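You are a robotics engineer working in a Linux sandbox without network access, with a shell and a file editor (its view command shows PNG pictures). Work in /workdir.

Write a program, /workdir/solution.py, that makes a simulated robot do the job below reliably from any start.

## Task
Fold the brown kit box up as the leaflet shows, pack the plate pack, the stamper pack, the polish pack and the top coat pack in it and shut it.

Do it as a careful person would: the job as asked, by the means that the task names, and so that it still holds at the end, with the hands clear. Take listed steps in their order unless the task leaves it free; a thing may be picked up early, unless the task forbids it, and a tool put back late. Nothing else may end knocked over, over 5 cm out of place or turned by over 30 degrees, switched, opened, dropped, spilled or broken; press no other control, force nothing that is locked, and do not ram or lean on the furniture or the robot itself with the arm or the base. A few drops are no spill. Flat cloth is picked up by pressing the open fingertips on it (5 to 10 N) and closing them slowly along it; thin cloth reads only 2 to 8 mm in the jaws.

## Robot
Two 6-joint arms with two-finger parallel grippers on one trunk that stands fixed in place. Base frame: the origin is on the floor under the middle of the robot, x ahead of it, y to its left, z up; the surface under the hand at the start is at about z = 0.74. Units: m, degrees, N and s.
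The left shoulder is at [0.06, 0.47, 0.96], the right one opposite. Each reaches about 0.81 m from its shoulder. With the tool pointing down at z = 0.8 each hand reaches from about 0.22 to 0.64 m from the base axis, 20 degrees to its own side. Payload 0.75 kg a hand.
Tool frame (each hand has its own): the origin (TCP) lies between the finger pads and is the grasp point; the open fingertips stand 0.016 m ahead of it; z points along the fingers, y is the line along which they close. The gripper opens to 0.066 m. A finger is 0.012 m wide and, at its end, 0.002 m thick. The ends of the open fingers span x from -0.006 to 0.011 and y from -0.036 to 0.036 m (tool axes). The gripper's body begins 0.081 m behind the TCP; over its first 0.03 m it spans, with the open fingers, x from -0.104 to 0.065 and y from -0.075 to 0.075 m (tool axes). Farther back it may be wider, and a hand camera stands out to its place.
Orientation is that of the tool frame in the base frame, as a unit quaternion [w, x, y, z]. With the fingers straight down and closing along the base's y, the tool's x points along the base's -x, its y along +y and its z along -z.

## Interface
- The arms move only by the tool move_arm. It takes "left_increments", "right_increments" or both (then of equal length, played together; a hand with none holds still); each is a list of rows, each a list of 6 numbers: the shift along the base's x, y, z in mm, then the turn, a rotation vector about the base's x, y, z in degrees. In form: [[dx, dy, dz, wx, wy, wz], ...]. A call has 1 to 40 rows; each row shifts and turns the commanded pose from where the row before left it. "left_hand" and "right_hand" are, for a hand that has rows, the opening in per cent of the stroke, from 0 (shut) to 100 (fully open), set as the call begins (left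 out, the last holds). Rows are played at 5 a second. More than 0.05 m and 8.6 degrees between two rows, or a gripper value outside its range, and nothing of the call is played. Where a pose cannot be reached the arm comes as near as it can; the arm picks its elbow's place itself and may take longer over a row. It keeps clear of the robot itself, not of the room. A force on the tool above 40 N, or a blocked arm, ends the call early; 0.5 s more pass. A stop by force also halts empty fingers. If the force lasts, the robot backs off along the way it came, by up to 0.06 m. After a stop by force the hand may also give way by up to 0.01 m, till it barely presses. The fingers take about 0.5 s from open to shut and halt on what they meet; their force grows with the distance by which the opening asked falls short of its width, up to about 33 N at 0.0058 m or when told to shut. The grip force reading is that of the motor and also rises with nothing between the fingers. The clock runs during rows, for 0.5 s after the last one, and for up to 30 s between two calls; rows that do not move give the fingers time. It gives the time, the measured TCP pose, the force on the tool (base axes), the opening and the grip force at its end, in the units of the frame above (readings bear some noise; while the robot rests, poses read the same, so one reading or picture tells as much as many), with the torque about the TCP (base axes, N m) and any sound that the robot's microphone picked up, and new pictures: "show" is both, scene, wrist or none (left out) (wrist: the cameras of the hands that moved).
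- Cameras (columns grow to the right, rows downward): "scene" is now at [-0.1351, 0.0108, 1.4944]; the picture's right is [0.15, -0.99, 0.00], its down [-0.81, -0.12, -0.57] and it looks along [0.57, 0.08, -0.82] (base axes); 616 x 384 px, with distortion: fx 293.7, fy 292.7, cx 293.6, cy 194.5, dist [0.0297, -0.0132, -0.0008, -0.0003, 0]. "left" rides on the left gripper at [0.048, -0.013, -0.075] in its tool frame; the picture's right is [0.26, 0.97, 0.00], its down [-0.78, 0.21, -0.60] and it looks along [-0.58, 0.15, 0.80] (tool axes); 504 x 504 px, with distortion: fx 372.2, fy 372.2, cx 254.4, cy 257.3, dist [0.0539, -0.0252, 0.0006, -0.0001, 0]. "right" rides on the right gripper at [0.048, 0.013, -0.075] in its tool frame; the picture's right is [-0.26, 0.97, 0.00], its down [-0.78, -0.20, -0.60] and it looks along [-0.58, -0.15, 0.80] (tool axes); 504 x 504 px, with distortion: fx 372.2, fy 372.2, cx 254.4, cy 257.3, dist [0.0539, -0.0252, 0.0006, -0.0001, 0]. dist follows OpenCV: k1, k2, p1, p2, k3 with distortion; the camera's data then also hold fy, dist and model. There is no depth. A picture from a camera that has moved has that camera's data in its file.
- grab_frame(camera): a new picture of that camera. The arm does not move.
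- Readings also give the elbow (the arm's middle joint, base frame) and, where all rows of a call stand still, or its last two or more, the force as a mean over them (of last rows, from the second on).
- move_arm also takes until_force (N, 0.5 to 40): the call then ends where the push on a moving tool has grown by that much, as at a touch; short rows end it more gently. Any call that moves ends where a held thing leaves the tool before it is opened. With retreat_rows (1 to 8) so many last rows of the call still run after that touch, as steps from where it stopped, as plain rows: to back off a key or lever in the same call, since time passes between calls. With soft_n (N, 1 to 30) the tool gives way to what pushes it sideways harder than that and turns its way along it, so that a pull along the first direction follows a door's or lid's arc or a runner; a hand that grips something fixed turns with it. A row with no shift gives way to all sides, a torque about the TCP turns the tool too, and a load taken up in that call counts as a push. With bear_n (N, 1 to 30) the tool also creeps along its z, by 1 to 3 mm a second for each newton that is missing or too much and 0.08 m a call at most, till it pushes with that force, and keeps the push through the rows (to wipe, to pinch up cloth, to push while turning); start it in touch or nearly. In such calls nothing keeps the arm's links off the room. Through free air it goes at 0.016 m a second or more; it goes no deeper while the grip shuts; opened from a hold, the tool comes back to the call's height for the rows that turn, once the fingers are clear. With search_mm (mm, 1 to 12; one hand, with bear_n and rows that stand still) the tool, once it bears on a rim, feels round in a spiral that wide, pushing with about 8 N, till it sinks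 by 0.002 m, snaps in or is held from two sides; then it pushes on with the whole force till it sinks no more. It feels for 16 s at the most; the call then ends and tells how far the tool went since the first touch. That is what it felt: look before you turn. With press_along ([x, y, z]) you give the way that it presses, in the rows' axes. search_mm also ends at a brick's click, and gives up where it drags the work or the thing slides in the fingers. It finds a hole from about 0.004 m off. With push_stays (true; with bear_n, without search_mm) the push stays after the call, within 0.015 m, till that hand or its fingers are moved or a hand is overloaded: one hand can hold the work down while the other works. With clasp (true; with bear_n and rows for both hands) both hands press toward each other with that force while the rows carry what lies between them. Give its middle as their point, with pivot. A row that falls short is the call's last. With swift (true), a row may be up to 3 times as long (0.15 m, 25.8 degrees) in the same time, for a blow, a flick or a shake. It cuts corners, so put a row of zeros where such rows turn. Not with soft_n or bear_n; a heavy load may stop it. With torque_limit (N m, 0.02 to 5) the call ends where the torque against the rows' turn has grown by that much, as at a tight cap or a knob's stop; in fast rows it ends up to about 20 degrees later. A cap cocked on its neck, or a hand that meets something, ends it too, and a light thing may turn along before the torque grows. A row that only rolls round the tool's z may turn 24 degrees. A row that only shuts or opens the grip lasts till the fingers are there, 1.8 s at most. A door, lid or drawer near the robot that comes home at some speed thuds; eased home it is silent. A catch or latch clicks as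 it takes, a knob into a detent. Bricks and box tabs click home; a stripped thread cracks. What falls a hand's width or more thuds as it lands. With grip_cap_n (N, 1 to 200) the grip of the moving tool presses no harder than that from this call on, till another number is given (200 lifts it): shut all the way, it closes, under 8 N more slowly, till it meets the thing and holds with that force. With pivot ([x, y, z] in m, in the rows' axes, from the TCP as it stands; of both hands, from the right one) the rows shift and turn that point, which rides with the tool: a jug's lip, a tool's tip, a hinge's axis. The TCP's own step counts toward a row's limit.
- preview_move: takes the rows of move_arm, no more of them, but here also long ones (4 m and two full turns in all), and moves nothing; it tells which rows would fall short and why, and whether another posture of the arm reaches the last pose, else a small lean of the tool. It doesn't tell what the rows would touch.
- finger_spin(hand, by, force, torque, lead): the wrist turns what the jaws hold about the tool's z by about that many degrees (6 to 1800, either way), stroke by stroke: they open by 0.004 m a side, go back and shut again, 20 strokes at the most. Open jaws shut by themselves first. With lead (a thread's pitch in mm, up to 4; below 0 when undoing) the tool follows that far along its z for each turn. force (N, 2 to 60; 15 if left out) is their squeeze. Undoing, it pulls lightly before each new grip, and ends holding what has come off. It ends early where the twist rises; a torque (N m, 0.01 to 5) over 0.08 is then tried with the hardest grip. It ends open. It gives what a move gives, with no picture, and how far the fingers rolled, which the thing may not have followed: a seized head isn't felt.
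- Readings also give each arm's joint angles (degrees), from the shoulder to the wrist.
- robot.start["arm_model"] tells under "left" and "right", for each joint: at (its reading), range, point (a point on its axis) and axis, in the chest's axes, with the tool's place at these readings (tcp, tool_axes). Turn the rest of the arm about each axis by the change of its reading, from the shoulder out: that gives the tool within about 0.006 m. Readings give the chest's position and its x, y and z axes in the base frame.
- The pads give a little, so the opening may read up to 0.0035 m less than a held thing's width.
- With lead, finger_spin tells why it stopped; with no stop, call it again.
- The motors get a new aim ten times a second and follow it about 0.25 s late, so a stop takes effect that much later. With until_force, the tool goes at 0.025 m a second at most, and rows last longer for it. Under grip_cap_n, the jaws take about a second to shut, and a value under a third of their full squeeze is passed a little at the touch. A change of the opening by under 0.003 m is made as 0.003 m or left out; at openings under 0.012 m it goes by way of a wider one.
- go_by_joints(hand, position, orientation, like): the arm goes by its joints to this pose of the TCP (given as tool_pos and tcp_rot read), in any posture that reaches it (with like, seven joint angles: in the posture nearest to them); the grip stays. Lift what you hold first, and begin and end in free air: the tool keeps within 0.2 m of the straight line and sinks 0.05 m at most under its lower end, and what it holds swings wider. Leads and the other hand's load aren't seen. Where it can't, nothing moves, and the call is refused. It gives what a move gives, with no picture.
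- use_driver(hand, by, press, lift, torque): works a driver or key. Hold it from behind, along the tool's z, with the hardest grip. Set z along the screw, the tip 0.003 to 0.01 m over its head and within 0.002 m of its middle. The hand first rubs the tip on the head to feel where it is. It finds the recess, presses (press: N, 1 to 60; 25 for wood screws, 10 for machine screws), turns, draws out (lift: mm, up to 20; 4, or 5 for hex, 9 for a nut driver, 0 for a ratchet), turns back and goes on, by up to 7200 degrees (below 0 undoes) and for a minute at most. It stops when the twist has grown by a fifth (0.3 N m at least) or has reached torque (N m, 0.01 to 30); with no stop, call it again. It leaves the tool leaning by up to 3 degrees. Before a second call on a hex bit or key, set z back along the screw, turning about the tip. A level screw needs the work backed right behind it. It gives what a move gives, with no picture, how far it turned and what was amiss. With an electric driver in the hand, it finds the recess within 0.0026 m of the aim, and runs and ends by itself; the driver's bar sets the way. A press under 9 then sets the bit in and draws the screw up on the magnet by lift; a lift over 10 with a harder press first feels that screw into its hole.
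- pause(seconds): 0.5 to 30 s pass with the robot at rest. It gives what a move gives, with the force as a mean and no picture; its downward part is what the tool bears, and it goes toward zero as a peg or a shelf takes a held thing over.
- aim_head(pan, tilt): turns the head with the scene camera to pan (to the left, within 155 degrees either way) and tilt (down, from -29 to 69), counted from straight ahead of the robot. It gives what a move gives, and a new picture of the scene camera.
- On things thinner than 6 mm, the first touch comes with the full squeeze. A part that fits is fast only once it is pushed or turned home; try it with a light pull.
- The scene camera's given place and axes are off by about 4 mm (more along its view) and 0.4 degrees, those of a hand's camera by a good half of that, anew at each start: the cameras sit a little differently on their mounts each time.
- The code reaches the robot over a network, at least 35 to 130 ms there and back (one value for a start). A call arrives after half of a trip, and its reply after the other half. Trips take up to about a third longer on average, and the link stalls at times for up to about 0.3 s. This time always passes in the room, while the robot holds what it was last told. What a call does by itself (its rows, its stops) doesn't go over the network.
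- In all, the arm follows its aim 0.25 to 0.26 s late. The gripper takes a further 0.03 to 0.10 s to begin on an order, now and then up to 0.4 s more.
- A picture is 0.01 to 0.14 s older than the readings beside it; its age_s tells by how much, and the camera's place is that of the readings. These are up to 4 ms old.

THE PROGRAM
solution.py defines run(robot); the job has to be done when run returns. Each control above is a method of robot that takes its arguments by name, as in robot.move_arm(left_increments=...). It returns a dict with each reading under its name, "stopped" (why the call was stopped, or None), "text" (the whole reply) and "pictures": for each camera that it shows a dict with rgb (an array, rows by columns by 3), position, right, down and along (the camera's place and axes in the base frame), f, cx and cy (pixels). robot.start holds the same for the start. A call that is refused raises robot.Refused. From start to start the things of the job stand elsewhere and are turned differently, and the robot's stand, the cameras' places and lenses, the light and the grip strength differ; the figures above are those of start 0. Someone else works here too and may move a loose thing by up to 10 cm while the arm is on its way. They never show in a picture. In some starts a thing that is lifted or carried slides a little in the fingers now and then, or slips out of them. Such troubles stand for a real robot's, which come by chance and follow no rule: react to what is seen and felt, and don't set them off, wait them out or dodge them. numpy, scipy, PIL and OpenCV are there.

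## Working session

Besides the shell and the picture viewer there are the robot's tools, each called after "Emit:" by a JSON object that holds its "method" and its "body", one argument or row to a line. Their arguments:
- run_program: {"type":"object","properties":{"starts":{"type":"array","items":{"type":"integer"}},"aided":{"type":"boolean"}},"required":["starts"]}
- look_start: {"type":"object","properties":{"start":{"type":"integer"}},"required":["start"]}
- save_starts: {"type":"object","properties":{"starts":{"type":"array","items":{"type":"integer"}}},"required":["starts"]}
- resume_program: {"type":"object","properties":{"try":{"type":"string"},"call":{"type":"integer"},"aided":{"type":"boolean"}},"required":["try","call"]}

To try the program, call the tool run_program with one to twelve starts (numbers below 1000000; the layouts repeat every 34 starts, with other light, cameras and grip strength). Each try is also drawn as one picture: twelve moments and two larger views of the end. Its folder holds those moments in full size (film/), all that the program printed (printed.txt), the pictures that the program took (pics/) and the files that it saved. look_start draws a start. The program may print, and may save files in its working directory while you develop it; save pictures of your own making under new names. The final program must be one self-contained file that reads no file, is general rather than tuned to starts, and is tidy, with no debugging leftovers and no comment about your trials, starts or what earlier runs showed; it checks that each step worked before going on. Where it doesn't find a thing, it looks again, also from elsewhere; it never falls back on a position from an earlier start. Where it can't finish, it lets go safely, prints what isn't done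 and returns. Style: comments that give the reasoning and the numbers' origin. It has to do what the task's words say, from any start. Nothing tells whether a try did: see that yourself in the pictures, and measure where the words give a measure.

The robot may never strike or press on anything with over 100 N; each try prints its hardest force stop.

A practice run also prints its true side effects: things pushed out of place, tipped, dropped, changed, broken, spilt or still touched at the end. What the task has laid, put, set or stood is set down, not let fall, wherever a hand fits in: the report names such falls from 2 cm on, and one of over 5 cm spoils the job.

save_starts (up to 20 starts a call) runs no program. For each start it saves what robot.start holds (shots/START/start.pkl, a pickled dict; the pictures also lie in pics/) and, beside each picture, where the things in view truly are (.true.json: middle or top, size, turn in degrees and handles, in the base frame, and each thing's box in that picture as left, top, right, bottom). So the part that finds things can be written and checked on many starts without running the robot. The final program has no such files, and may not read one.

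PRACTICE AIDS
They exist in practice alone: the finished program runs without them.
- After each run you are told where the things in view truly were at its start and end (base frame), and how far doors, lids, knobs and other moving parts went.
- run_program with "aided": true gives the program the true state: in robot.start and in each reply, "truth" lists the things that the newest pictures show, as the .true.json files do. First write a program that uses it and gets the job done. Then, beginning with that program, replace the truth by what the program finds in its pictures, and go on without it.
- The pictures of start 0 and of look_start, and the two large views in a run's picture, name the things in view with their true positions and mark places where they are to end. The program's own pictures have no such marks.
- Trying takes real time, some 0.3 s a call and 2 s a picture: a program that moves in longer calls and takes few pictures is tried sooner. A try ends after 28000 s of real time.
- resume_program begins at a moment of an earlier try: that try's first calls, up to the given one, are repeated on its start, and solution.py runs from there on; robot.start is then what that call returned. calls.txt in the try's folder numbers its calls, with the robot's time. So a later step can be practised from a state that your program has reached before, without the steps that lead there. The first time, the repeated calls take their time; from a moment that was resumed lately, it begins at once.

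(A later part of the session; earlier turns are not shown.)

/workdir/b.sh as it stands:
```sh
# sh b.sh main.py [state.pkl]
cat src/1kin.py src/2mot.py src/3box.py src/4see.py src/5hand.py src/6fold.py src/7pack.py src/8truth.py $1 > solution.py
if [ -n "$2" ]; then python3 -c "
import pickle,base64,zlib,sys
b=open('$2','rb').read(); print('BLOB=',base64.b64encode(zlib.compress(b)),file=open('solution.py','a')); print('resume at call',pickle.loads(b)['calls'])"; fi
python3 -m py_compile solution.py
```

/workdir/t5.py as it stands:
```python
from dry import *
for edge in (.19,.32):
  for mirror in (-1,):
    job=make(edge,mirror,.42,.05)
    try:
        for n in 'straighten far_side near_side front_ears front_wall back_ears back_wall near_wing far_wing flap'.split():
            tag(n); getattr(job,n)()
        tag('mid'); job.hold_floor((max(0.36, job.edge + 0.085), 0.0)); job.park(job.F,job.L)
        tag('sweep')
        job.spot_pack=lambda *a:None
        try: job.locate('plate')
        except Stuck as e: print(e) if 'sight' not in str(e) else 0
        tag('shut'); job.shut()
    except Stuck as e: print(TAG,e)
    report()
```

```bash
cd /workdir && cat src/5hand.py
```

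```text
# ---------------------------------------------------------------- handling the blank
DOWN = frame(-Z, -U)
SLIDE = 12      # N on the blank while it is slid, enough to keep both fingers down
HOLD = 23       # N on the blank, which the table then holds with a fifth of that
MOST_FORCE = 28  # N in the reading, which the joints' friction swells; the robot stops at 40


def leaning(toward, lean, aside=np.zeros(3), slant=0):
    """Fingers down, their tips leading by `lean` degrees one way and `slant` another."""
    along = toward * np.sin(rad(lean)) - Z * np.cos(rad(lean))
    return along * np.cos(rad(slant)) + aside * np.sin(rad(slant))


def reaching(hand, *places):
    """Axes that lean outward just enough to reach these places, the camera toward the arm."""
    away = [(place - shoulder(hand.side)) * [1, 1, 0] for place in places]
    heading = unit(sum(map(unit, away)))
    lean = np.arcsin(np.clip((max(map(norm, away)) - 0.5) / 0.216, 0, 0.7))
    return frame(leaning(heading, deg(lean)), -heading)


def within_reach(hand, place, axes):
    """A pose in free air, drawn toward the shoulder if the arm is too short for it."""
    inward = unit((shoulder(hand.side) - place) * [1, 1, 0])
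    poses = [(place + inward * shift, axes) for shift in np.arange(0, 0.08, 0.004)]
    return next((pose for pose in poses if hand.joints_for(*pose) is not None), poses[0])


class Work:
    """Looking at the box and the basic ways of touching it."""

    def __init__(self, robot):
        self.rig = Rig(robot)
        self.box = None
        self.pins = {}      # the point of the box that a hand presses on

    def find_blank(self):
        """Find the flat box. F is the hand by its front wall, L the one by its lid."""
        self.park(*self.rig.hands.values())
        for pan in (0, 20, -20, None):
            picture = self.rig.picture('scene')
            view = View(picture)
            self.white = table_colour(view)
            score, x, y, yaw = search(view, self.white, Box(0.4, 0, 0, 1), rad(np.arange(0, 360, 4)))
            if score > 0.55:
                break
            if pan is None:
                raise Stuck('the flat box is not in sight')
            self.rig.take(self.rig.robot.aim_head(pan=pan, tilt=55))
        self.box = Box(x, y, (yaw + np.pi / 2) % np.pi - np.pi / 2, 1 if np.cos(yaw) > 0 else -1)
        self.survey = Survey(self.rig, self.box)
        self.survey.see('scene', picture, reach=6)
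        names = ('left', 'right') if self.box.mirror < 0 else ('right', 'left')
        self.F, self.L = (self.rig.hands[name] for name in names)
        self.calibrate()
        self.find_table_edge()

    def park(self, *hands):
        """Wait high and to the side, where the head sees the whole table."""
        self.lift(*hands)
        self.rig.swing({hand: (np.array([0.27, 0.52 * hand.side, 0.99]), DOWN) for hand in hands},
                       opening={hand: STROKE for hand in hands})

    def calibrate(self):
        """Views of the blank from three sides tell each arm's offsets."""
        for hand in (self.F, self.L):
            for x, y, z, heading, lean in ((0.33, 0.22, 0.92, 25, 10), (0.4, 0.2, 0.88, 85, 0),
                                           (0.47, 0.14, 0.87, 140, 10)):
                axes = turn(Z * -hand.side * rad(heading)) @ turn(V * rad(lean)) @ DOWN
                self.rig.swing({hand: (np.array([x, y * hand.side, z]), axes)}, rest=2)
                if self.box_has_moved():
                    raise Stuck('the box has been moved')
                self.look(hand, reach=60)
            self.park(hand)

    def find_table_edge(self):
        view = self.survey.view('scene', self.rig.picture('scene'))[0]
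        grid = table_grid(0.004)[:, 75:300]
        table = sample(cardness(view, self.white), view.project(grid)) < -0.5
        # The edge runs along y; things on it only hide the table, so most columns tell it.
        runs = cv2.erode(table.astype(np.uint8), np.ones((5, 1)), anchor=(0, 0))
        self.edge = np.percentile(grid[runs.argmax(axis=0), 0, 0][runs.any(axis=0)], 30)

    def look(self, hand=None, creases=None, reach=14, skip=()):
        camera = hand.name if hand else 'scene'
        return self.survey.see(camera, self.rig.picture(camera), creases, reach if hand else min(reach, 6), skip)

    def look_from_end(self, hand, skip=()):
        """From above the hand's own end of the base, where both corners stand out against the table."""
        out = V if hand is self.L else -V
        self.use(hand)
        self.approach(hand, self.box.pose(out * 190 + 135 * Z, -Z, out), STROKE)
        self.survey.loosen(3, 1.5)
        self.look(hand, reach=20, skip=skip)

    def measure(self, name, angles, hand=None):
        """A crease's angle: the one of those given whose outline best matches the picture, refined."""
        camera = hand.name if hand else 'scene'
        picture = self.rig.picture(camera)
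        view = self.survey.view(camera, picture)[0]
        moving = carried_by(name)
        pixels = np.mgrid[2:view.level.shape[1]:2 + 3 * bool(hand), 2:view.level.shape[0]:2 + 3 * bool(hand)]
        pixels = pixels.reshape(2, -1).T.astype(float)
        rays, seen = view.rays(pixels), sample(cardness(view, self.white), pixels)
        to_crease = self.box.world(self.box.on(name, np.r_[PANELS[name][1], 0])) - view.place
        keep = (seen != 0) & (norm(np.cross(rays, to_crease), axis=1) < 0.3 * norm(rays, axis=1))
        rays, seen = rays[keep], seen[keep]
        keep = np.isinf(meets(self.box, view.place, rays, [other for other in PANELS if other not in moving]))
        scores = []
        for self.box.angle[name] in angles:
            scores.append(seen[keep] @ np.isfinite(meets(self.box, view.place, rays[keep], moving)))
        self.box.angle[name] = float(angles[int(np.argmax(scores))])
        self.survey.see(camera, picture, {name: 4.0}, 14 if hand else 6)
        note(self, 'measured ' + name)  #D
        return self.box.angle[name]

    def tip(self, hand):
        return self.box.local(hand.pose()[0])

    def use(self, hand, gap=0.0, toward=None, axes=None):
        """Give paths for the middle of the fingertips, or for the finger on one side."""
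        hand.spot = FINGERTIP
        if toward is not None:
            hand.spot = FINGERTIP + V * np.sign(axes[:, 1] @ self.box.axes @ toward) * (gap / 2 + 0.001)

    def approach(self, hand, pose, gap, height=130):
        here, axes = hand.pose(hand.goal)
        z = TABLE + height / 1000
        if here[2] < z - 0.005:
            self.rig.move({hand: [within_reach(hand, np.r_[here[:2], z], axes)]}, speed=0.15, rest=0)
        self.rig.swing({hand: within_reach(hand, np.r_[pose[0][:2], max(z, pose[0][2])], pose[1])}, opening={hand: gap})
        self.rig.settle(hand, pose, speed=0.15)

    def feel_down(self, hand, pose, depths):
        """Step down by so many mm from a pose till the tool stays behind; whether it did."""
        for depth in depths:
            self.rig.move({hand: [(pose[0] - depth / 1000 * Z, pose[1])]}, speed=0.03, free=False)
            if hand.pose()[0][2] - hand.pose(hand.goal)[0][2] > 0.0025:
                return True
        return False

    def land(self, hand, pose, height):
        """Lower the fingertip on something so many mm thick, which also tells the arm's height."""
        corner = 5 * abs(pose[1][2, 0])
        if not self.feel_down(hand, (np.r_[pose[0][:2], TABLE + (height + corner) / 1000], pose[1]), (3, 5.5, 8, 10.5, 13)):
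            raise Stuck('the %s hand found nothing to rest on' % hand.name)
        if abs(off := self.tip(hand)[2] - height - corner) > 4: print('    landed', hand.name, round(off, 1))  #D
        self.survey.touched(hand, height)
        return self.tip(hand)[2]

    def bear(self, hand, force):
        """Press down with a force, in steps, and with less if the reading comes too near the robot's limit."""
        place, axes = hand.pose(hand.goal)
        level = hand.joints_for(np.r_[place[:2], max(place[2], hand.pose()[0][2] - 0.002)], axes)
        hand.goal = hand.goal if level is None else level
        for most in (min(force, 12), force)[:1 + (force > 12)]:
            self.rig.play({hand: [hand.goal] * 2}, free=False,
                          push={hand: -Z * min(most, MOST_FORCE - hand.force - hand.push[2] + 8 * (most <= 12))})
        if hand.force > MOST_FORCE + 3: print('    bear', hand.name, hand.push[2], hand.force)  #D

    def press(self, hand, point, axes):
        """Set both open fingers on the card, so that it cannot turn under them."""
        place = self.box.world(point)
        self.lift(hand, height=30)
        self.use(hand)
        self.approach(hand, (place + 0.015 * Z, axes), STROKE)
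        if self.box_has_moved():
            raise Stuck('the box has been moved')
        self.land(hand, (place, axes), max(CARD, point[2]))
        self.pins[hand.name] = point

    def pinch(self, hand):
        """Shut the fingers; whether they hold card. It reads 0.6 to 2 mm, and empty fingers 0.3 at most."""
        self.rig.play({hand: [hand.goal]}, free=False, opening={hand: 0}, rest=8, grip_cap_n=15)
        if hand.gap < 0.0008: print('    gap', round(hand.gap * 1000, 1))  #D
        return hand.gap > 0.00045

    def release(self, hand, gap=STROKE):
        self.rig.play({hand: [hand.goal]}, free=False, opening={hand: gap}, rest=3, grip_cap_n=200)

    def brace(self, hand, force):
        self.rig.play({hand: [hand.goal]}, free=False, rest=0, push={hand: self.box.axes @ force + Z * hand.push[2]})

    def lift(self, *hands, height=130):
        poses = {hand: hand.pose(hand.goal) for hand in hands if hand.pose(hand.goal)[0][2] < TABLE + height / 1000 - 0.005}
        for hand in hands:
            self.pins.pop(hand.name, None)
        if poses:
            self.rig.move({hand: [within_reach(hand, place + 0.012 * Z, axes)] for hand, (place, axes) in poses.items()},
                          speed=0.04, free=False, rest=0)
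            self.rig.move({hand: [within_reach(hand, np.r_[place[:2], TABLE + height / 1000], axes)]
                           for hand, (place, axes) in poses.items()}, speed=0.15)

    def let_go(self):
        """After a mishap: open the fingers, go straight up and out of the way."""
        for hand in self.rig.hands.values():
            for step in (lambda: self.rig.play({hand: [hand.goal]}, free=False, opening={hand: max(hand.gap, 0.03)},
                                               rest=3, grip_cap_n=200),
                         lambda: self.lift(hand), lambda: self.park(hand)):
                try:
                    step()
                except Stuck:
                    continue

    def slide(self, hands, x, y, yaw=0.0):
        """Slide the box under the fingers that press on it; whether it has got there."""
        box, goal = self.box, np.array([x, y, yaw])
        force = SLIDE if len(hands) == 1 else 0.7 * SLIDE
        for tried in range(3):
            start, paths, push = np.array([box.x, box.y, box.yaw]), {}, {}
            if norm((goal - start) * [1, 1, 0.2]) < 0.01 or (tried and len(hands) == 1 and abs(yaw - box.yaw) > rad(9)):
                break
            for hand in hands:
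                self.bear(hand, force)
                place, axes = hand.pose(hand.goal)
                paths[hand] = [(Box(*way, box.mirror).world(box.local(place)), turn(Z * (way[2] - box.yaw)) @ axes)
                               for way in np.linspace(start, goal, 5)[1:]]
                # The table holds back with a good quarter of the force.
                push[hand] = force * (0.28 * unit(paths[hand][-1][0] - place + 1e-6) - Z)
            self.rig.move(paths, speed=0.06, spin=20, free=False, push=push, rest=2)
            self.rig.play({hand: [hand.goal] for hand in hands}, free=False, rest=0, push={hand: -force * Z for hand in hands})
            box.x, box.y, box.yaw = goal
            self.find_box()
        return norm([x - box.x, y - box.y]) < 0.025 and abs(yaw - box.yaw) < rad(6)

    def square(self, x, y):
        """Slide the box to a place and square to the robot with both hands, far apart on it."""
        box = self.box
        for hand, point in ((self.F, (0, -20 if box.angle['far side'] else -120, 0)), (self.L, (0, 220, 0))):
            self.press(hand, point, reaching(hand, box.world(point), Box(x, y, 0, box.mirror).world(point)))
        arrived = self.slide((self.F, self.L), x, y)
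        self.park(self.F, self.L)
        if not arrived:
            raise Stuck('the box does not slide into place')

    def search_box(self, picture, turns, bonus):
        view = self.survey.view('scene', picture)[0]
        return search(view, self.white, self.box, self.box.yaw + rad(np.arange(-turns, turns + 1, 3)), bonus)

    def box_has_moved(self):
        score, x, y, yaw = self.search_box(self.rig.picture('scene'), 45, 0.06)
        moved = norm([x - self.box.x, y - self.box.y, 0.15 * (yaw - self.box.yaw)]) > 0.02
        if moved: note(self, 'moved? %.2f %.3f %.3f %.0f' % (score, x, y, deg(yaw)))  #D
        return moved

    def find_box(self, turns=30):
        picture = self.rig.picture('scene')
        score, *place = self.search_box(picture, turns, 0.0)
        if score < 0.4:
            raise Stuck('the box is not in sight')
        self.box.x, self.box.y, self.box.yaw = place
        self.survey.loosen(6, 3)
        self.survey.see('scene', picture, reach=6)
        if score < .53: note(self, 'found %.2f' % score)  #D

    def hold(self, hand, point, lean=None, camera_side=None, to=None, force=HOLD):
        """Pin the box at a point, after sliding it square to a place: x, and y toward the front hand."""
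        def pin():
            if self.pins.get(hand.name) != point:
                self.press(hand, point, self.tilted(hand, lean, camera_side) if lean else reaching(hand, self.box.world(point)))

        if to is not None:
            to = to[0], to[1] * self.F.side
            # A box that stands far askew, or turns under one hand, takes both.
            if abs(self.box.yaw) < rad(15):
                pin()
            if abs(self.box.yaw) >= rad(15) or not self.slide((hand,), *to):
                note(self, 'squaring')  #D
                self.park(self.F, self.L)
                self.square(*to)
        pin()
        self.bear(hand, force)

    def tilted(self, hand, lean, camera_side):
        """Axes for holding: the tips lead toward the other hand, and the jaws open along u."""
        return self.box.pose(Z, leaning(V if hand is self.F else -V, lean), camera_side)[1]

    def edge_poses(self, edge, inward, aside, slant, camera_side):
        """Poses by depth past an edge, height and lean, with the jaws opening across the edge."""
        def at(depth, z, lean):
            along = leaning(inward, lean, aside, slant)
            x = np.cross(inward * np.cos(rad(lean)) + Z * np.sin(rad(lean)), along)
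            return self.box.pose(np.r_[edge, 0] + inward * depth + Z * z, along, x * np.sign(x @ camera_side))
        return at

    def pry(self, hand, at, inward, force, width, top):
        """Lift a flat panel's edge to the height `top` with the pad of the finger that stands outside it.

        Friction alone lifts it the first 2 mm, and the crease keeps about half of that.
        On a second pass the slanted pad gets under the edge and carries it up.
        """
        rig, way = self.rig, self.box.axes @ inward

        def depth():
            return (hand.pose()[0] - at(0, 0, 8)[0]) @ way * 1000

        def raise_edge(edge, lean, height, unstuck=-np.inf):
            """Gives the heights ordered last and as the tip left the table, its depth then, and whether the edge still stops it."""
            rig.settle(hand, at(edge - 5, 6, lean), within=0.004, speed=0.03)
            floor = self.land(hand, at(edge - 5, 0, lean), 0)
            z = leaving = floor - 2.4
            met = now = depth()
            for _ in range(20):
                rig.move({hand: [at(edge, z, lean)]}, speed=0.015, free=False, rest=0, push={hand: way * force})
                note_pry(self, hand, at, inward)  #D
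                # As the table lets go of the tip, the push slides it in. It is raised only once it has stopped.
                sliding, now = depth() > now + 0.8, depth()
                hand.give_way(waist=sliding)
                risen = self.tip(hand)[2] - floor
                leaving, met = z if risen < 0.6 else leaving, now if risen < 1.2 else met
                stopped = now < min(met + 3, 8)
                if not stopped or (risen > height and not sliding):
                    break
                if not sliding:
                    # The joints' friction holds the tip down for some mm more; meanwhile the blank creeps.
                    z = max(z + (0.8 if risen > 0.3 else 1.2), unstuck - 1 if now > edge - 1 else z)
            note_pry(self, hand, at, inward, True)  #D
            return z, leaving, met, stopped

        edge = -0.5
        for _ in range(3):
            z, leaving, met, stopped = raise_edge(edge, 6, 1.9)
            if stopped:
                # Sinking while it lets go, the pad would wipe the edge flat again.
                rig.move({hand: [at(edge, z + 1.5, 6)]}, speed=0.003, free=False, push={hand: -0.5 * way})
                edge = met
                z = raise_edge(edge, 11, 0.3, leaving)[0]
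                break
            edge = max(met, -2) if met < 7 else edge - 4
        # Friction creeps, so this lift is made in one go.
        ups = np.linspace(0, top, round(top / 6.3) + 1)[1:]
        ins = width - np.sqrt(width ** 2 - ups ** 2)
        rig.move({hand: [at(edge + step, z + up, np.interp(up, [6, 19, 38], [17, 20, 23])) for step, up in zip(ins, ups)]},
                 speed=0.03, free=False, push={hand: hand.push})
        note_pry(self, hand, at, inward, 2)  #D

    def prying(self, hand, holder, name, at, out, width):
        """Lift a panel's edge to about 45 degrees, a little differently each time, till the caller is content."""
        for force in (2.3, 2.3, 2.8, 1.9, 2.5, 3.2):
            self.use(hand, STROKE, out, at(0, 0, 8)[1])
            self.approach(hand, at(-8, 50, 8), STROKE, height=100)
            self.survey.loosen(3, 1.5)
            self.look(hand, reach=20)
            self.brace(holder, 2 * out)
            if self.box.angle[name] < 15:
                self.pry(hand, at, -out, force, width, 0.72 * width)
            else:
                self.rig.move({hand: [at(-8, 5, 20), at(8, 5, 25), at(0.38 * width, 0.55 * width, 25)]}, speed=0.05, free=False)
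                self.box.angle[name] = 0.0
            yield
        raise Stuck('the %s would not come up' % name)
```

```bash
cd /workdir && cat src/6fold.py
```

```text
# ---------------------------------------------------------------- folding
# A crease springs back to about 0.6 of the angle at which it was held for some seconds.
CREEP_TIME = 9
HEEL = np.array([-0.104, 0, -0.095])    # the corner of the gripper's body, in tool axes
SEAT = (-68, -94.6)     # where on the front wall's crease the fingers work, so that the heel comes down within its length


class Folding(Work):
    """The leaflet's steps 2 to 10. One hand holds the box and slides it to where the other can work.

    The places, as x and as y toward the front hand, keep that hand clear of the robot's deck
    and of the leaflet, and the edge that it pries on the table.
    """

    def straighten(self):
        self.square(max(0.37, self.edge + 0.08), 0.1 * self.F.side)

    def fold_over(self, name, holder, hand, edge, aside, slant, camera_side, most, rest, force=1.5):
        """Pry a flat panel up, and hold it over at the angle `most`, from which it springs back to `rest`."""
        box, rig = self.box, self.rig
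        crease, out = np.r_[PANELS[name][1], 0], PANELS[name][2]
        width = (np.r_[edge, 0] - crease) @ out
        at = self.edge_poses(edge, -out, aside, slant, camera_side)

        def arc(angle):
            c, s, radius = np.cos(rad(angle)), np.sin(rad(angle)), width * np.interp(angle, [50, 80], [0.82, 0.69])
            return at(width - radius * c - 2 * s, radius * s - 2 * c, np.interp(angle, [25, 155], [22, 35]))

        self.moving = carried_by(name)  #D
        for _ in self.prying(hand, holder, name, at, out, width):
            # The force makes up for the crease's, by which the soft arm would stay behind.
            rig.move({hand: [arc(angle) for angle in np.linspace(58, most, 7)]}, speed=0.07, free=False,
                     push={hand: box.axes @ -out * force})
            rig.wait(CREEP_TIME)
            rig.move({hand: [arc(angle) for angle in np.linspace(most, 0.7 * rest, 6)]}, speed=0.1, free=False)
            self.brace(holder, 0 * U)
            self.lift(hand)
            self.survey.loosen(4, 2)
            self.look(hand, reach=28, skip=carried_by(name))
            if self.measure(name, np.arange(0, 120, 5), hand) > 0.65 * rest:
                break
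        box.angle[name] = rest
        self.moving = []  #D

    def take_edge(self, hand, holder, name, edge, height, lean):
        """Pry up the panel at either end of the blank and pinch it, 25 mm or so from its edge, at this height and lean."""
        out = PANELS[name][2]
        at = self.edge_poses(edge, -out, U, 0, -U)
        for _ in self.prying(hand, holder, name, at, out, (edge - np.array(PANELS[name][1])) @ out[:2]):
            peek(self, 'pried')  #D
            self.rig.move({hand: [at(26, 29, 26)]}, speed=0.05, free=False, rest=0, push={hand: 0.5 * hand.push})
            self.brace(holder, 0 * U)
            # The hand follows the closing, so that the finger under the card stays where it is.
            for gap in (STROKE, 0.046, 0.026, 0.006):
                self.use(hand, gap, out, at(0, 0, 8)[1])
                self.rig.move({hand: [at(32, height, lean)]}, speed=0.05, free=False, rest=0, opening={hand: gap})
            self.use(hand)
            if self.pinch(hand):
                peek(self, 'pinched')  #D
                return
            self.lift(hand, height=60)
            self.release(hand)

    def far_side(self):
        # The holder stands nearly in line with the push, so that the blank doesn't turn.
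        self.hold(self.L, (-75, 15, 0), to=(max(0.37, self.edge + 0.08), 0.1))
        self.fold_over('far side', self.L, self.F, (143.2, -20), V, 25, -V, 155, 82)
        self.park(self.F, self.L)

    def near_side(self):
        self.hold(self.F, (28, -60, 0), 28, -V, (max(0.45, self.edge + 0.18), 0.1))
        self.fold_over('near side', self.F, self.L, (-143.2, 20), -V, 25, V, 155, 82)
        self.park(self.F, self.L)

    def ears(self, hand, wall, most):
        """Swing each ear round in the slot between the fingers, which also keeps its side upright."""
        box, rig = self.box, self.rig
        out = V if wall == 'back' else -V
        names = {'far %s ear' % wall: U, 'near %s ear' % wall: -U}

        def at(across, angle, height=32):
            along = out * np.cos(rad(angle)) - across * np.sin(rad(angle))
            crease = across * (93 if wall == 'front' else 91) + out * 92.1
            # Which way the camera faces is set by the range of the wrist's roll.
            return box.pose(crease + along * 46 + height * Z, leaning(-out, 10), along * across[0])

        def catch(across):
            """The angle at which the fingers find the ear. It is in line with its side unless an earlier try has moved it."""
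            for angle in (0, 55, 100):
                self.approach(hand, at(across, angle), 0.05, height=85)
                if self.pinch(hand):
                    return angle
                self.release(hand, 0.03)
            raise Stuck('a %s ear is not between the fingers' % wall)

        self.look_from_end(hand, skip=names)
        for name, across in names.items():
            if box.angle[name] > 45:
                continue
            self.moving = [name, PANELS[name][0]]  #D
            start = catch(across)
            self.release(hand, 0.005)
            rig.move({hand: [at(across, angle) for angle in np.linspace(start, most, 12)]}, speed=0.05, free=False)
            rig.wait(CREEP_TIME)
            rig.move({hand: [at(across, angle) for angle in np.linspace(most, 96, 6)]}, speed=0.06, free=False)
            if not self.pinch(hand):
                raise Stuck('the %s slipped out of the fingers' % name)
            # Pressed to the floor, the ear draws its side upright, which then springs back the less.
            rig.move({hand: [at(across, 96, 23)]}, speed=0.02, free=False, rest=8)
            peek(self, 'nudged')  #D
            self.release(hand, 0.03)
            self.lift(hand, height=85)
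            box.angle[name] = 90.0
            peek(self, 'ear')  #D

    def hold_for_front(self):
        self.hold(self.L, (0, 75, 0), 34, -V, (max(0.42, self.edge + 0.12), 0.1))

    def front_ears(self):
        self.hold_for_front()
        self.ears(self.F, 'front', 155)

    def crease_top(self):
        """Crease the wall top while the front wall still lies on the table, then lift the wall a little.

        The upright wall has no stop behind it, and would give before this crease does. Of the
        two creases 5 mm apart, a push along the table makes the lower one take the bend.
        """
        F, rig, box = self.F, self.rig, self.box
        at = self.edge_poses((0, 0), V, U, 0, -U)
        self.moving = carried_by('front')  #D
        self.take_edge(F, self.L, 'top', (0, -201), 24, 52)
        # The front wall has come up by as much as lays the inner wall between the fingertips.
        placings = [box.placing('inner', {'front': front, 'top': 28 - front, 'inner': 10}) for front in range(25)]
        held = min(((self.tip(F) - shift) @ matrix for matrix, shift in placings), key=lambda flat: abs(flat[2] - CARD / 2))
        print('    held', held)  #D

        def carry(front, top, inner):
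            return at(*box.on('inner', held, {'front': front, 'top': top, 'inner': inner})[1:], 90 - front - top - inner)

        self.brace(self.L, -3.5 * V)
        rig.move({F: [carry(8, top, 10) for top in (25, 40, 56, 74)]}, speed=0.03, spin=15, free=False, push={F: box.axes @ V * 4})
        rig.wait(CREEP_TIME - 2)
        peek(self, 'held')  #D
        box.angle['top'] = 42.0
        rig.move({F: [carry(8, 55, 5)]}, speed=0.04, free=False, rest=0)
        self.brace(self.L, 0 * V)
        rig.move({F: [carry(front, 45, 3) for front in (18, 32, 45, 58)]}, speed=0.04, free=False, rest=8)
        peek(self, 'lifted')  #D
        rig.move({F: [carry(44, 42, 3), carry(30, 42, 3)]}, speed=0.04, free=False)
        if not self.pinch(F):
            raise Stuck('the inner wall slipped out of the fingers')
        self.release(F)
        peek(self, 'dropped')  #D
        box.angle['front'] = 26.0

    def raise_front(self):
        """Get one finger behind the wall and push it up to the ears."""
        F, rig, box = self.F, self.rig, self.box
        at = self.edge_poses(SEAT, V, U, 0, -U)

        def behind(angle, radius, lean):
            c, s = np.cos(rad(angle)), np.sin(rad(angle))
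            return at(-radius * c - 2 * s, radius * s - 2 * c, lean)

        self.use(F, STROKE, -V, at(0, 0, 0)[1])
        if self.tip(F)[2] > 90:
            self.approach(F, at(-75, 45, 35), STROKE)
        rig.move({F: [at(-75, 45, 35), at(-62, 14, 50), behind(24, 43, 58)]}, speed=0.04, free=False)
        # Leaning far over, the fingers let the inner wall pass under the leading one.
        rig.move({F: [behind(45, 43, 65), behind(68, 43, 67), behind(82, 42, 66)]}, speed=0.04, free=False, rest=4,
                 push={F: box.axes @ V})
        up = self.measure('front', np.arange(0, 100, 5)) > 60
        box.angle['front'] = 50.0 if up else 26.0
        if not up:
            raise Stuck('the front wall did not come up')

    def close_top(self):
        """The leading finger folds the inner wall over and down, while the other keeps the front wall upright.

        Past upright the wall would throw the ears inward, so the push is trimmed to keep the fingers where it stands.
        """
        F, rig, box = self.F, self.rig, self.box
        at = self.edge_poses(SEAT, V, U, 0, -U)
        self.use(F)

        def step(angle, force):
            radius = np.interp(angle, [45, 65, 90, 120], [46, 40, 35, 33])
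            behind = np.array([-0.75, np.interp(angle, [90, 120, 150, 160], [40, 33, 24, 22])])
            across = np.array([radius * np.sin(rad(angle)) + 4 * (angle > 100), 53 + radius * np.cos(rad(angle))]) - behind
            pose = at(*(behind + across / 2), deg(np.arctan2(across[1], across[0])))
            rig.move({F: [pose]}, speed=0.04, free=False, opening={F: norm(across) / 1000}, push={F: box.axes @ V * force})
            miss = self.tip(F) - box.local(pose[0])
            if miss[2] > 12:
                raise Stuck('the inner wall does not go down')
            return miss[1]

        step(32, 0.8)
        upright, force = step(32, 1.6) - 1.8, 0.9
        for angle, ease in zip((32, 45, 55, 65, 77, 90, 102, 115, 130, 145, 160), (0, 0.1, 0.4, 0.3) + (0,) * 7):
            force -= ease
            for _ in range(3):
                miss = step(angle, force) - upright
                force = np.clip(force - miss / 4, -2, 3)
                if abs(miss) < 0.8 or angle > 110:
                    break
            if angle in (32, 55, 77, 102, 130, 160): peek(self, 'to %d f%.1f' % (angle, force))  #D

    def seat_tabs(self):
        """Pinched low, the tabs stand over their slots. The hand then tilts till its heel presses the wall top down."""
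        F, rig = self.F, self.rig

        def at(depth, height, slant=0):
            return self.edge_poses(SEAT, V, -U, slant, -U)(depth, height, 0)

        rig.move({F: [at(8, 8)]}, speed=0.02, free=False, opening={F: 0.022})
        for _ in range(5):
            # The tabs scrape the floor on their way, so the fingers rise as they shut, to let the inner wall ride up.
            rig.move({F: [at(3, 8), at(2.3, 16)]}, speed=0.006, free=False, opening={F: 0}, rest=4, grip_cap_n=18)
            peek(self, 'pinched %.1f %s' % (F.gap * 1000, self.tip(F)))  #D
            if F.gap < 0.0075:
                break
            rig.move({F: [at(4, 8)]}, speed=0.02, free=False, opening={F: F.gap + 0.003})
        if not 0.004 < F.gap < 0.0075:
            raise Stuck('the walls do not close round the ears')
        rig.move({F: [at(2.3, 12), at(2.3, 12, 32)]}, spin=15, free=False, opening={F: 0}, grip_cap_n=6)
        peek(self, 'tilted F%.0f' % F.force)  #D
        F.spot = HEEL
        for force in (6, 11, 16, 20):
            if F.force < MOST_FORCE - 2:
                rig.play({F: [F.goal] * 2}, free=False, push={F: -force * Z}, rest=4)
                peek(self, 'press %d heel %s F%.0f' % (force, self.tip(F), F.force))  #D
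        rig.play({F: [F.goal]}, free=False)
        self.use(F)
        self.release(F, 0.03)
        self.lift(F)

    def front_wall(self):
        box = self.box
        self.hold_for_front()
        if box.angle['front'] < 15:
            self.crease_top()
        else:
            self.look_from_end(self.F, skip=carried_by('front'))
        self.raise_front()
        self.close_top()
        self.seat_tabs()
        self.park(self.F)
        # With the tabs out, the front wall falls back to about 52 degrees.
        box.angle.update(top=89.5, inner=89.5)
        if self.measure('front', np.arange(40, 95, 5)) < 75:
            box.angle.update(front=52.0, top=50.0, inner=45.0)
            raise Stuck('the tabs did not click home')
        box.angle.update({name: 89.5 for name in ('front', 'far side', 'near side')})
        self.moving = []  #D

    def hold_wall(self):
        """Hold the tray by its front wall's top. Pressed hard or drawn outward there, it would tip."""
        self.hold(self.F, (0, -91, 53.6), 25, V, force=13)
        self.brace(self.F, 1.2 * V)

    def hold_floor(self, to=None):
        self.hold(self.F, (0, -35, 0), 10, V, to)

    def back_ears(self):
        self.hold(self.L, (0, 75, 0), 34, -V, (max(0.4, self.edge + 0.08), 0.02), SLIDE)
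        self.park(self.L)
        self.hold_wall()
        self.ears(self.L, 'back', 160)
        self.park(self.F, self.L)

    def on_lid(self, back, lid, along, lean):
        """A fingertip on the lid's outer face, so many mm from its crease, at these angles of back wall and lid."""
        point = self.box.on('lid', (0, 146.7 + along, -1), {'back': back, 'lid': lid})
        return self.edge_poses((0, 94.6), -V, U, 0, -U)(94.6 - point[1], point[2], lean)

    def on_flap(self, back, flap):
        """The fingertips on the flap and along it, with back wall and lid in line."""
        point = self.box.on('flap', (0, 347, 0), {'back': back, 'lid': 0, 'flap': flap})
        return self.edge_poses((0, 94.6), -V, U, 0, -U)(94.6 - point[1], point[2], 90 - back - flap)

    def hold_lid(self, y):
        self.hold(self.F, (-15, 170, 0), 22, V, (max(0.37, self.edge + 0.08), y))

    def back_wall(self):
        """Stand the back wall up against the ears, with the flap for a handle, then lay the lid down again.

        Wings and flap can only be creased while the table backs the lid.
        """
        F, L, box, rig = self.F, self.L, self.box, self.rig
        self.hold_floor((max(0.37, self.edge + 0.08), 0.08))
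        self.hold_lid(0.08)
        self.moving = carried_by('back')  #D
        self.take_edge(L, F, 'flap', (0, 373), 16, 35)
        box.angle['flap'] = 28.0
        self.hold_floor()
        # The lid's crease gives by some 8 degrees, so the way goes that much beyond upright.
        way = [self.on_flap(back, np.interp(back, [0, 25, 95], [55, 45, -22])) for back in np.linspace(0, 95, 11)]
        rig.move({L: way}, speed=0.1, free=False, rest=5)
        upright = self.measure('back', np.arange(0, 110, 5)) > 70
        box.angle['back'] = 0.0
        rig.move({L: way[::-1]}, speed=0.1, free=False)
        rig.wait(CREEP_TIME)
        peek(self, 'down')  #D
        self.release(L)
        self.lift(L)
        if not upright:
            raise Stuck('the back wall did not come up')
        self.press(L, (0, 305, 0), self.tilted(L, 20, -V))
        self.slide((F, L), max(0.43, self.edge + 0.16), 0.18 * F.side)
        self.lift(F)

    def near_wing(self):
        self.hold(self.L, (0, 305, 0), 20, -V, (max(0.43, self.edge + 0.16), 0.18))
        self.fold_over('near wing', self.L, self.F, (-130, 215), V, 15, -V, 165, 91)
        self.park(self.F, self.L)

    def far_wing(self):
        self.hold_lid(0.13)
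        self.fold_over('far wing', self.F, self.L, (130, 270), -V, 25, V, 165, 91)

    def flap(self):
        """The flap is left short of upright: its spring against the inner wall is what keeps the box shut."""
        self.hold_lid(0.13)
        self.fold_over('flap', self.F, self.L, (0, 373), U, 0, -U, 120, 70, force=0)
        self.park(self.F, self.L)
```

```bash
cd /workdir && cat src/7pack.py src/8truth.py src/9a.py
```

```text
# ---------------------------------------------------------------- packing and shutting
GRIP = 9        # N on a pack, which is a light carton
ASIDE = 0.54    # m to the side, past the reach of the flat blank and of the fingers at its ends
# Each pack's place in the box: mm ahead of its middle, mm to the robot's left, and its turn.
# This leaves room for the fingers between the packs, and for wings and flap along the walls.
BERTHS = {'plate': (0, -32, 0), 'stamper': (-46, 38, 90), 'polish': (46, 38, 90), 'top coat': (0, 38, 90)}


class Job(Folding):
    def spot_pack(self, name, hand=None):
        """The pack's x, y and yaw if a camera has the whole of it in view, else None."""
        camera = hand.name if hand else 'scene'
        found = find_pack(self.survey.view(camera, self.rig.picture(camera))[0], self.white, name)
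        note_pack(self, camera, name, found)  #D
        return found[0] if found and found[1] < (2.5 if hand else 3.5) else None

    def locate(self, name):
        """Look for a pack from the head, then with each hand's camera over its half of the table."""
        where = self.spot_pack(name)
        for hand in (self.F, self.L):
            if where is None:
                for x, y in ((0.36, 0.1), (0.3, 0.28), (0.5, 0.28), (0.5, 0.5), (0.3, 0.5)):
                    self.rig.swing({hand: (np.array([x, y * hand.side, 0.96]), turn(V * rad(20)) @ DOWN)}, rest=2)
                    where = self.spot_pack(name, hand)
                    if where is not None:
                        break
                self.park(hand)
        if where is None:
            raise Stuck('the %s pack is not in sight' % name)
        return where

    def over(self, hand, where, height, back=0):
        """The fingertips so many mm over a pack's place and back toward the camera's side, closing across the pack."""
        place, lengthwise = np.r_[where[:2], TABLE + height / 1000], turn(Z * where[2]) @ U
        away = (place - shoulder(hand.side)) * [1, 1, 0]
        lengthwise *= -np.sign(lengthwise @ away)
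        place = place + lengthwise * back / 1000
        # Pointing straight down, the tool reaches 0.57 m from the shoulder; beyond that it has to lean.
        lean = np.arcsin(np.clip((norm((place - shoulder(hand.side))[:2]) - 0.565) / 0.216, 0, 0.7))
        return place, frame(leaning(unit(away), deg(lean)), lengthwise)

    def pick(self, hand, name, where):
        """Shut the fingers on a pack and give its place; None if it is no longer there."""
        rig, (_, width, height) = self.rig, PACKS[name][0]
        self.use(hand)
        self.approach(hand, self.over(hand, where, 110, 70), STROKE)
        where = self.spot_pack(name, hand)
        if where is None:
            return None
        # A last look from close by, in case somebody has moved it meanwhile.
        self.approach(hand, self.over(hand, where, 65, 25), STROKE, height=65)
        closer = self.spot_pack(name, hand)
        if closer is None or norm(closer[:2] - where[:2]) > 0.015:
            return None
        closer[2] = where[2]
        rig.settle(hand, self.over(hand, closer, height + 12), opening={hand: min(STROKE, width / 1000 + 0.024)})
        rig.move({hand: [self.over(hand, closer, height - 14)]}, speed=0.05, free=False)
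        rig.play({hand: [hand.goal]}, free=False, opening={hand: 0}, rest=7, grip_cap_n=GRIP)
        return closer

    def carry(self, name, where, goal, clearance):
        """Move a pack, its underside so many mm over the table. The caller looks whether it has arrived."""
        rig, (_, width, height) = self.rig, PACKS[name][0]
        hand = rig.hands['left' if where[1] > 0 else 'right']

        def holds():
            if abs(hand.gap * 1000 - width) > 4: print('    gap', name, round(hand.gap * 1000, 1))  #D
            return abs(hand.gap * 1000 - width) < 7

        def bring(place):
            rig.settle(hand, self.over(hand, place, height - 14 + clearance), speed=0.12, spin=50)
            if place is goal and self.box_has_moved():
                raise Stuck('the box has been moved')
            if holds():
                # It may have slid down in the fingers, so the last 9 mm are felt for.
                self.feel_down(hand, self.over(hand, place, height - 14), np.arange(-9, 7, 3))

        where = self.pick(hand, name, where)
        if where is not None:
            try:
                if holds():
                    self.lift(hand, height=height - 14 + clearance)
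                    bring(goal)
            except Stuck:
                bring(where)
                raise
            finally:
                rig.play({hand: [hand.goal]}, free=False, opening={hand: min(STROKE, max(hand.gap, width / 1000) + 0.008)},
                         rest=2, grip_cap_n=200)
        self.park(hand)

    def clear_table(self):
        """Set the packs aside by the table's ends, since the box needs the room, and some lie on it."""
        for _ in range(12):
            places = {name: self.locate(name) for name in PACKS}
            inmost = {name: np.abs(pack_corners(name, *where)[:, 1]).min() for name, where in places.items()}
            name = min(inmost, key=inmost.get)
            if inmost[name] > ASIDE - 0.06:
                self.find_box()
                return
            where = places.pop(name)
            spots = [np.array([x, np.sign(where[1]) * ASIDE, 0]) for x in np.arange(max(0.33, self.edge + 0.09), 0.6, 0.02)]
            self.carry(name, where, max(spots, key=lambda spot: min(
                0.14, *(norm((spot - other)[:2]) for other in places.values()))), 38)
        raise Stuck('the %s pack could not be set aside' % name)

    def pack(self, name):
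        box, (u, y, yaw) = self.box, BERTHS[name]
        for _ in range(6):
            self.find_box()
            where = self.locate(name)
            # The wings hang 87 mm from the middle, and the flap's edge swings in to about 82.
            if np.abs(box.local(pack_corners(name, *where))[:, :2]).max() < 81:
                if _: peek(self, 'packed %s %s' % (name, true_pack(self, name)))  #D
                return
            self.carry(name, where, np.r_[box.world((u, y * box.mirror, 0))[:2], box.yaw + rad(yaw)], 72)
        raise Stuck('the %s pack would not go in' % name)

    def pack_all(self):
        """The tray goes to the middle, where both hands reach into it pointing down."""
        if norm([self.box.x - max(0.36, self.edge + 0.085), self.box.y, 0.1 * self.box.yaw]) > 0.02:
            self.hold_floor((max(0.36, self.edge + 0.085), 0.0))
            self.park(self.F, self.L)
        # The second round only looks whether each still lies there.
        for name in 2 * list(PACKS):
            self.pack(name)

    def raise_lid(self):
        """Lifted by the flap and held so, the lid stays up far enough for the fingers to get under it and push it over."""
        L, rig = self.L, self.rig
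        behind = self.edge_poses((0, 96), -V, U, 0, -U)
        self.hold_wall()
        self.moving = carried_by('back')  #D
        self.look_from_end(L)
        place, axes = self.on_flap(0, 70)
        self.approach(L, (place - 0.04 * axes[:, 2], axes), 0.04)
        rig.move({L: [(place, axes)]}, speed=0.05, free=False)
        if not self.pinch(L):
            raise Stuck('the flap is not between the fingers')
        rig.move({L: [self.on_flap(back, 70 - 0.2 * back) for back in np.linspace(0, 48, 6)]}, speed=0.1, free=False)
        rig.wait(CREEP_TIME)
        rig.move({L: [self.on_flap(back, 68) for back in (36, 24, 12)]}, speed=0.1, free=False)
        self.release(L, 0.04)
        place, axes = L.pose(L.goal)
        rig.move({L: [(place + 0.05 * Z, axes), behind(-275, 130, 20)]}, speed=0.1, free=False)
        peek(self, 'left up')  #D
        rig.move({L: [behind(-262, 12, 50)]}, speed=0.1, opening={L: 0})
        rig.move({L: [behind(-226, 12, 50), self.on_lid(14, 0, 172, 62), self.on_lid(28, 0, 165, 70), self.on_lid(45, 2, 162, 68)]},
                 speed=0.06, free=False)
        if self.measure('back', np.arange(0, 70, 5)) < 30:
            raise Stuck('the lid did not come up')
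        rig.move({L: [self.on_lid(*step) for step in ((60, 5, 163, 68), (75, 8, 164, 68), (88, 12, 165, 68),
                                                      (90, 22, 165, 68), (90, 32, 165, 68))]}, speed=0.08, free=False)
        self.box.angle.update(back=88.0, lid=17.0)

    def take_corner(self):
        """One finger goes behind the back wall and the other holds the lid a little over halfway down."""
        L, rig = self.L, self.rig
        behind = self.edge_poses((0, 96), -V, U, 0, -U)
        self.use(L, STROKE, V, behind(0, 0, 66)[1])
        if not self.pins:
            self.approach(L, behind(-50, 110, 66), STROKE)
        rig.move({L: [self.on_lid(90, 32, 130 if self.pins else 40, 68), self.on_lid(90, 32, 20, 66)]},
                 speed=0.08, free=False, opening={L: STROKE})
        # The finger's back lies level, so it has to be well past the crease before it goes down.
        rig.move({L: [behind(-8, 68, 67), behind(-8, 36, 64), behind(-3, 31, 54), behind(-1, 28, 47)]}, speed=0.04, free=False)
        peek(self, 'corner')  #D

    def tuck_flap(self):
        """One finger takes the lid down by its end, the other bends the flap in past the front wall."""
        F, L, box, rig = self.F, self.L, self.box, self.rig
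        at = self.edge_poses((0, 0), V, U, 0, -U)

        def go(v, z, lean, gap, force=0.0, down=0.0):
            """By the upper fingertip's place. Both arms give by some mm, which the push makes up for."""
            middle = np.array([v, z]) - gap / 2 * np.array([np.cos(rad(lean)), np.sin(rad(lean))])
            rig.move({F: [at(*middle, lean)], L: [L.pose(L.goal)]}, speed=0.04, free=False, opening={F: (gap - 2) / 1000},
                     push={F: box.axes @ V * force - down * Z, L: box.axes @ V * -0.7 * force})
            if z in (100, 79, 53): peek(self, 'at %d %d' % (v, z))  #D

        if self.pins.pop(F.name, None):
            rig.move({F: [(box.world(point), F.pose(F.goal)[1]) for point in ((0, -100, 66), (0, -150, 80))]}, speed=0.06, free=False)
        self.use(F)
        self.approach(F, at(-82, 160, 12), 0.06, height=160)
        go(-51, 112, 12, 62)
        go(-55, 113, 19, 40, 0.3)
        go(-42, 100, 28, 40, 1.5)
        go(-45, 79, 30, 40, 1.5)
        go(-45, 79, 8, 40, 0.5)
        go(-45, 76, 5, 66)
        go(-45, 53, 5, 66, down=2.5)
        rig.wait(CREEP_TIME)
        rig.move({F: [at(-78, 70, 5)], L: [(L.pose(L.goal)[0] + box.axes @ V * 0.015 + 0.01 * Z, L.pose(L.goal)[1])]},
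                 speed=0.04, free=False)
        self.park(F, L)

    def shut(self):
        box = self.box
        if box.angle['back'] < 60:
            self.raise_lid()
        self.take_corner()
        self.tuck_flap()
        box.angle.update(back=90.0, flap=88.0)
        self.rig.wait(10)
        if self.measure('lid', np.arange(10, 95, 2)) < 85:
            raise Stuck('the lid sprang open again')

    def attempt(self, step):
        """After a mishap the hands go clear, the box is looked for anew and the step begins again."""
        for tries_left in (3, 2, 1, 0):
            try:
                if tries_left < 3 and self.box:
                    self.find_box(turns=90)
                return step()
            except Stuck as trouble:
                print('STUCK', trouble); peek(self, 'stuck'); self.rig.picture('left'); self.rig.picture('right')  #D
                self.let_go()
                if not tries_left:
                    raise



import pickle, builtins, time
np.set_printoptions(precision=1,suppress=True,linewidth=200)
def print(*a): builtins.print(*a,file=open("out.txt","a"))
TRUE={}
def log_reply(rig,r):
    pickle.dump([(n,h.q,h.order,h.goal,h.heading,h.push,r[n+'_contact_force'],r[n+'_wrist_torque'],h.hanging(h.q)-h.sag) for n,h in rig.hands.items()],open('joints.pkl','ab'))
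    builtins.print(rig.calls,round(r['clock'],1),*[f"{n[0]} {(h.pose()[0]*1000).round(1)} g{((h.pose(h.goal)[0]-h.pose()[0])*1000).round(1)} p{h.push.round(1)} f{felt(h).round(1)} F{r[n+'_contact_force']} gap{h.gap*1000:.1f} {r[n+'_finger_force']}" for n,h in rig.hands.items()],file=open('trace.txt','a'))
    for l in r['text'].split('\n'):
        if l and not l.startswith(('clock','left_','right_','chest','head pan','stops so far','left joints allow','right joints allow')): print('   ',rig.calls,l[:160])
    log_truth(r)
def log_truth(r):
    if r.get('truth'): TRUE.update({t['name'].replace('brown kit box ',''):t for t in r['truth']}); TRUE['seen']={t['name'].replace('brown kit box ','') for t in r['truth']}
def tname(box,n):
    a,b=('right','left') if box.mirror>0 else ('left','right')
    return {'front':'front wall','top':'wall top','inner':'inner wall','back':'back wall','flap':'lid flap'}.get(n,n.replace('far',a).replace('near',b).replace('wing','lid wing'))
def true_angle(box,n): return TRUE.get(tname(box,n),{}).get('now',0)
def short(n): return ''.join(w[0] for w in n.split()) if ' ' in n else n
def log_fit(s,camera,fit):
    if fit.count<30 or fit.strain>4.5: print('   ',s.rig.calls,'fit',camera,fit.count,round(fit.share,2),'strain',round(fit.strain,1))
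LAST={}
def note(job,tag):
    box=job.box; b=TRUE.get('brown kit box'); o=''
    if b: o=f"{b['centre'][0]*1000:.0f} {b['centre'][1]*1000:.0f} {(b['yaw']+90)%180-90:.0f}"+(f" t{b['tilt']}" if b['tilt'] else '')
    print(job.rig.calls,*([f"{job.rig.reply['clock']:.0f}s"] if 'SAVE' in tag else []),tag,' '.join(f"{short(n)}={a:.0f}"+(f"/{true_angle(box,n):.0f}" if b and abs(a-true_angle(box,n))>.5 else '')+('' if tname(box,n) in TRUE.get('seen',()) or not b else '?') for n,a in box.angle.items() if max(abs(a-LAST.get(n,(0,0))[0]),abs(true_angle(box,n)-LAST.get(n,(0,0))[1]))>(.7 if n=='front' else 1.5) and not LAST.update({n:(a,true_angle(box,n))})),*([] if LAST.get('o')==(o:=f'| {box.x*1000:.0f} {box.y*1000:.0f} {deg(box.yaw):.0f} / '+o) else [o])); LAST['o']=o
def save(job,tag):
    job.rig.picture('scene'); job.rig.wait(.5); note(job,'SAVE '+tag); r=job.rig.robot; rep=job.rig.reply; job.rig.robot=job.rig.reply=None
    def plain(o):
        if isinstance(o,Hand): return ('H',o.name)
        return o
    d=dict(job={k:v for k,v in job.__dict__.items() if k not in('rig','box','survey','F','L')},box=job.box.__dict__,calls=job.rig.calls,hands={n:h.__dict__ for n,h in job.rig.hands.items()},survey={k:v for k,v in job.survey.__dict__.items() if k not in('rig','box')},true=TRUE)
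    pickle.dump(d,open(tag+'.pkl','wb')); job.rig.robot,job.rig.reply=r,rep
def load(robot,blob):
    import base64,zlib
    d=pickle.loads(zlib.decompress(base64.b64decode(blob))); job=Job.__new__(Job); job.__dict__.update(d['job']); TRUE.update(d['true'])
    job.rig=Rig(robot); job.rig.reply=robot.start; job.rig.calls=d['calls']; job.box=Box(0,0,0,1); job.box.__dict__.update(d['box'])
    for n,h in d['hands'].items(): job.rig.hands[n].__dict__.update(h)
    job.survey=Survey(job.rig,job.box); job.survey.__dict__.update(d['survey'])
    job.F,job.L=(job.rig.hands[n] for n in (('left','right') if job.box.mirror<0 else ('right','left')))
    return job

PRY=[]
def note_pry(job,hand,at,inward,end=False):
    t=(hand.pose()[0]-at(0,0,8)[0])*1000@job.box.axes
    PRY.append(f'{t@inward:.1f},{t[2]:.1f}')
    if end: builtins.print(job.rig.calls,'pry',' '.join(PRY[:-1] or PRY),file=open('pry.txt','a')); PRY.clear()
def tag(t): pass

def felt(h):
    J=jacobian(h.side,h.q+h.offset,h.spot)[3:,3:5].T
    return np.linalg.lstsq(J,(STIFFNESS*(h.order+h.hanging(h.q)-h.q))[3:5],rcond=None)[0]
def peek(job,t):
    if job.box: job.rig.picture('scene'); note(job,t)
def true_pack(job,name):
    t=TRUE.get(name+' pack'); b=TRUE.get('brown kit box')
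    if not t: return ''
    return f"{(np.array(t['centre'])-b['centre'])*1000} yaw {t['yaw']:.0f} t{t['tilt']}"
def note_pack(job,camera,name,found):
    t=TRUE.get(name+' pack')
    if found is None: print('   ',job.rig.calls,camera,name,'none')
    elif found[1]>(2.8 if camera=='scene' else 1): print('   ',job.rig.calls,camera,name,found[0][:2]*1000,round(deg(found[0][2])),'mis %.1f'%found[1],*([np.r_[(found[0][:2]-t['centre'][:2])*1000,(deg(found[0][2])-t['yaw']+90)%180-90]] if t else []))
def dump(job,name,view):
    v=copy.copy(view); v.rgb=v.rgb.astype(np.uint8); v.level=v.warmth=None
    pickle.dump((name,v.__dict__,job.box.__dict__,{n:true_angle(job.box,n) for n in job.box.angle},job.white),open('dump.pkl','ab'))
def run(robot):
    job = load(robot, BLOB) if robot.start['clock'] > 1 else Job(robot)  #D
    steps = [(job.find_blank, 'finding the box'), (job.clear_table, 'making room'), (job.straighten, 'squaring the box'),
             (job.far_side, 'the far side'), (job.near_side, 'the near side'), (job.front_ears, 'the front ears'),
             (job.front_wall, 'the front wall'), (job.back_ears, 'the back ears'), (job.back_wall, 'the back wall'),
             (job.near_wing, 'the near wing'), (job.far_wing, 'the far wing'), (job.flap, 'the flap'),
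             (job.pack_all, 'packing'), (job.shut, 'shutting the box')]
    for number, (step, _) in enumerate(steps):
        if number < getattr(job, 'done', 0): continue  #D
        try:
            job.attempt(step)
            job.done = number + 1; save(job, step.__name__)  #D
        except Stuck as trouble:
            print('Stopped, since %s. Not done: %s.' % (trouble, ', '.join(name for _, name in steps[number:])))
            return
```

```bash
cd /workdir && sed -i "s/np.arange(10, 95, 2)) < 85/np.arange(10, 95, 2)) < 75/" src/7pack.py && sh b.sh src/9a.py && python3 -m pyflakes solution.py 2>/dev/null | head; python3 t5.py 2>&1 | tail -15
```

```text
['straighten'] the box does not slide into place

['straighten'] the box does not slide into place
```

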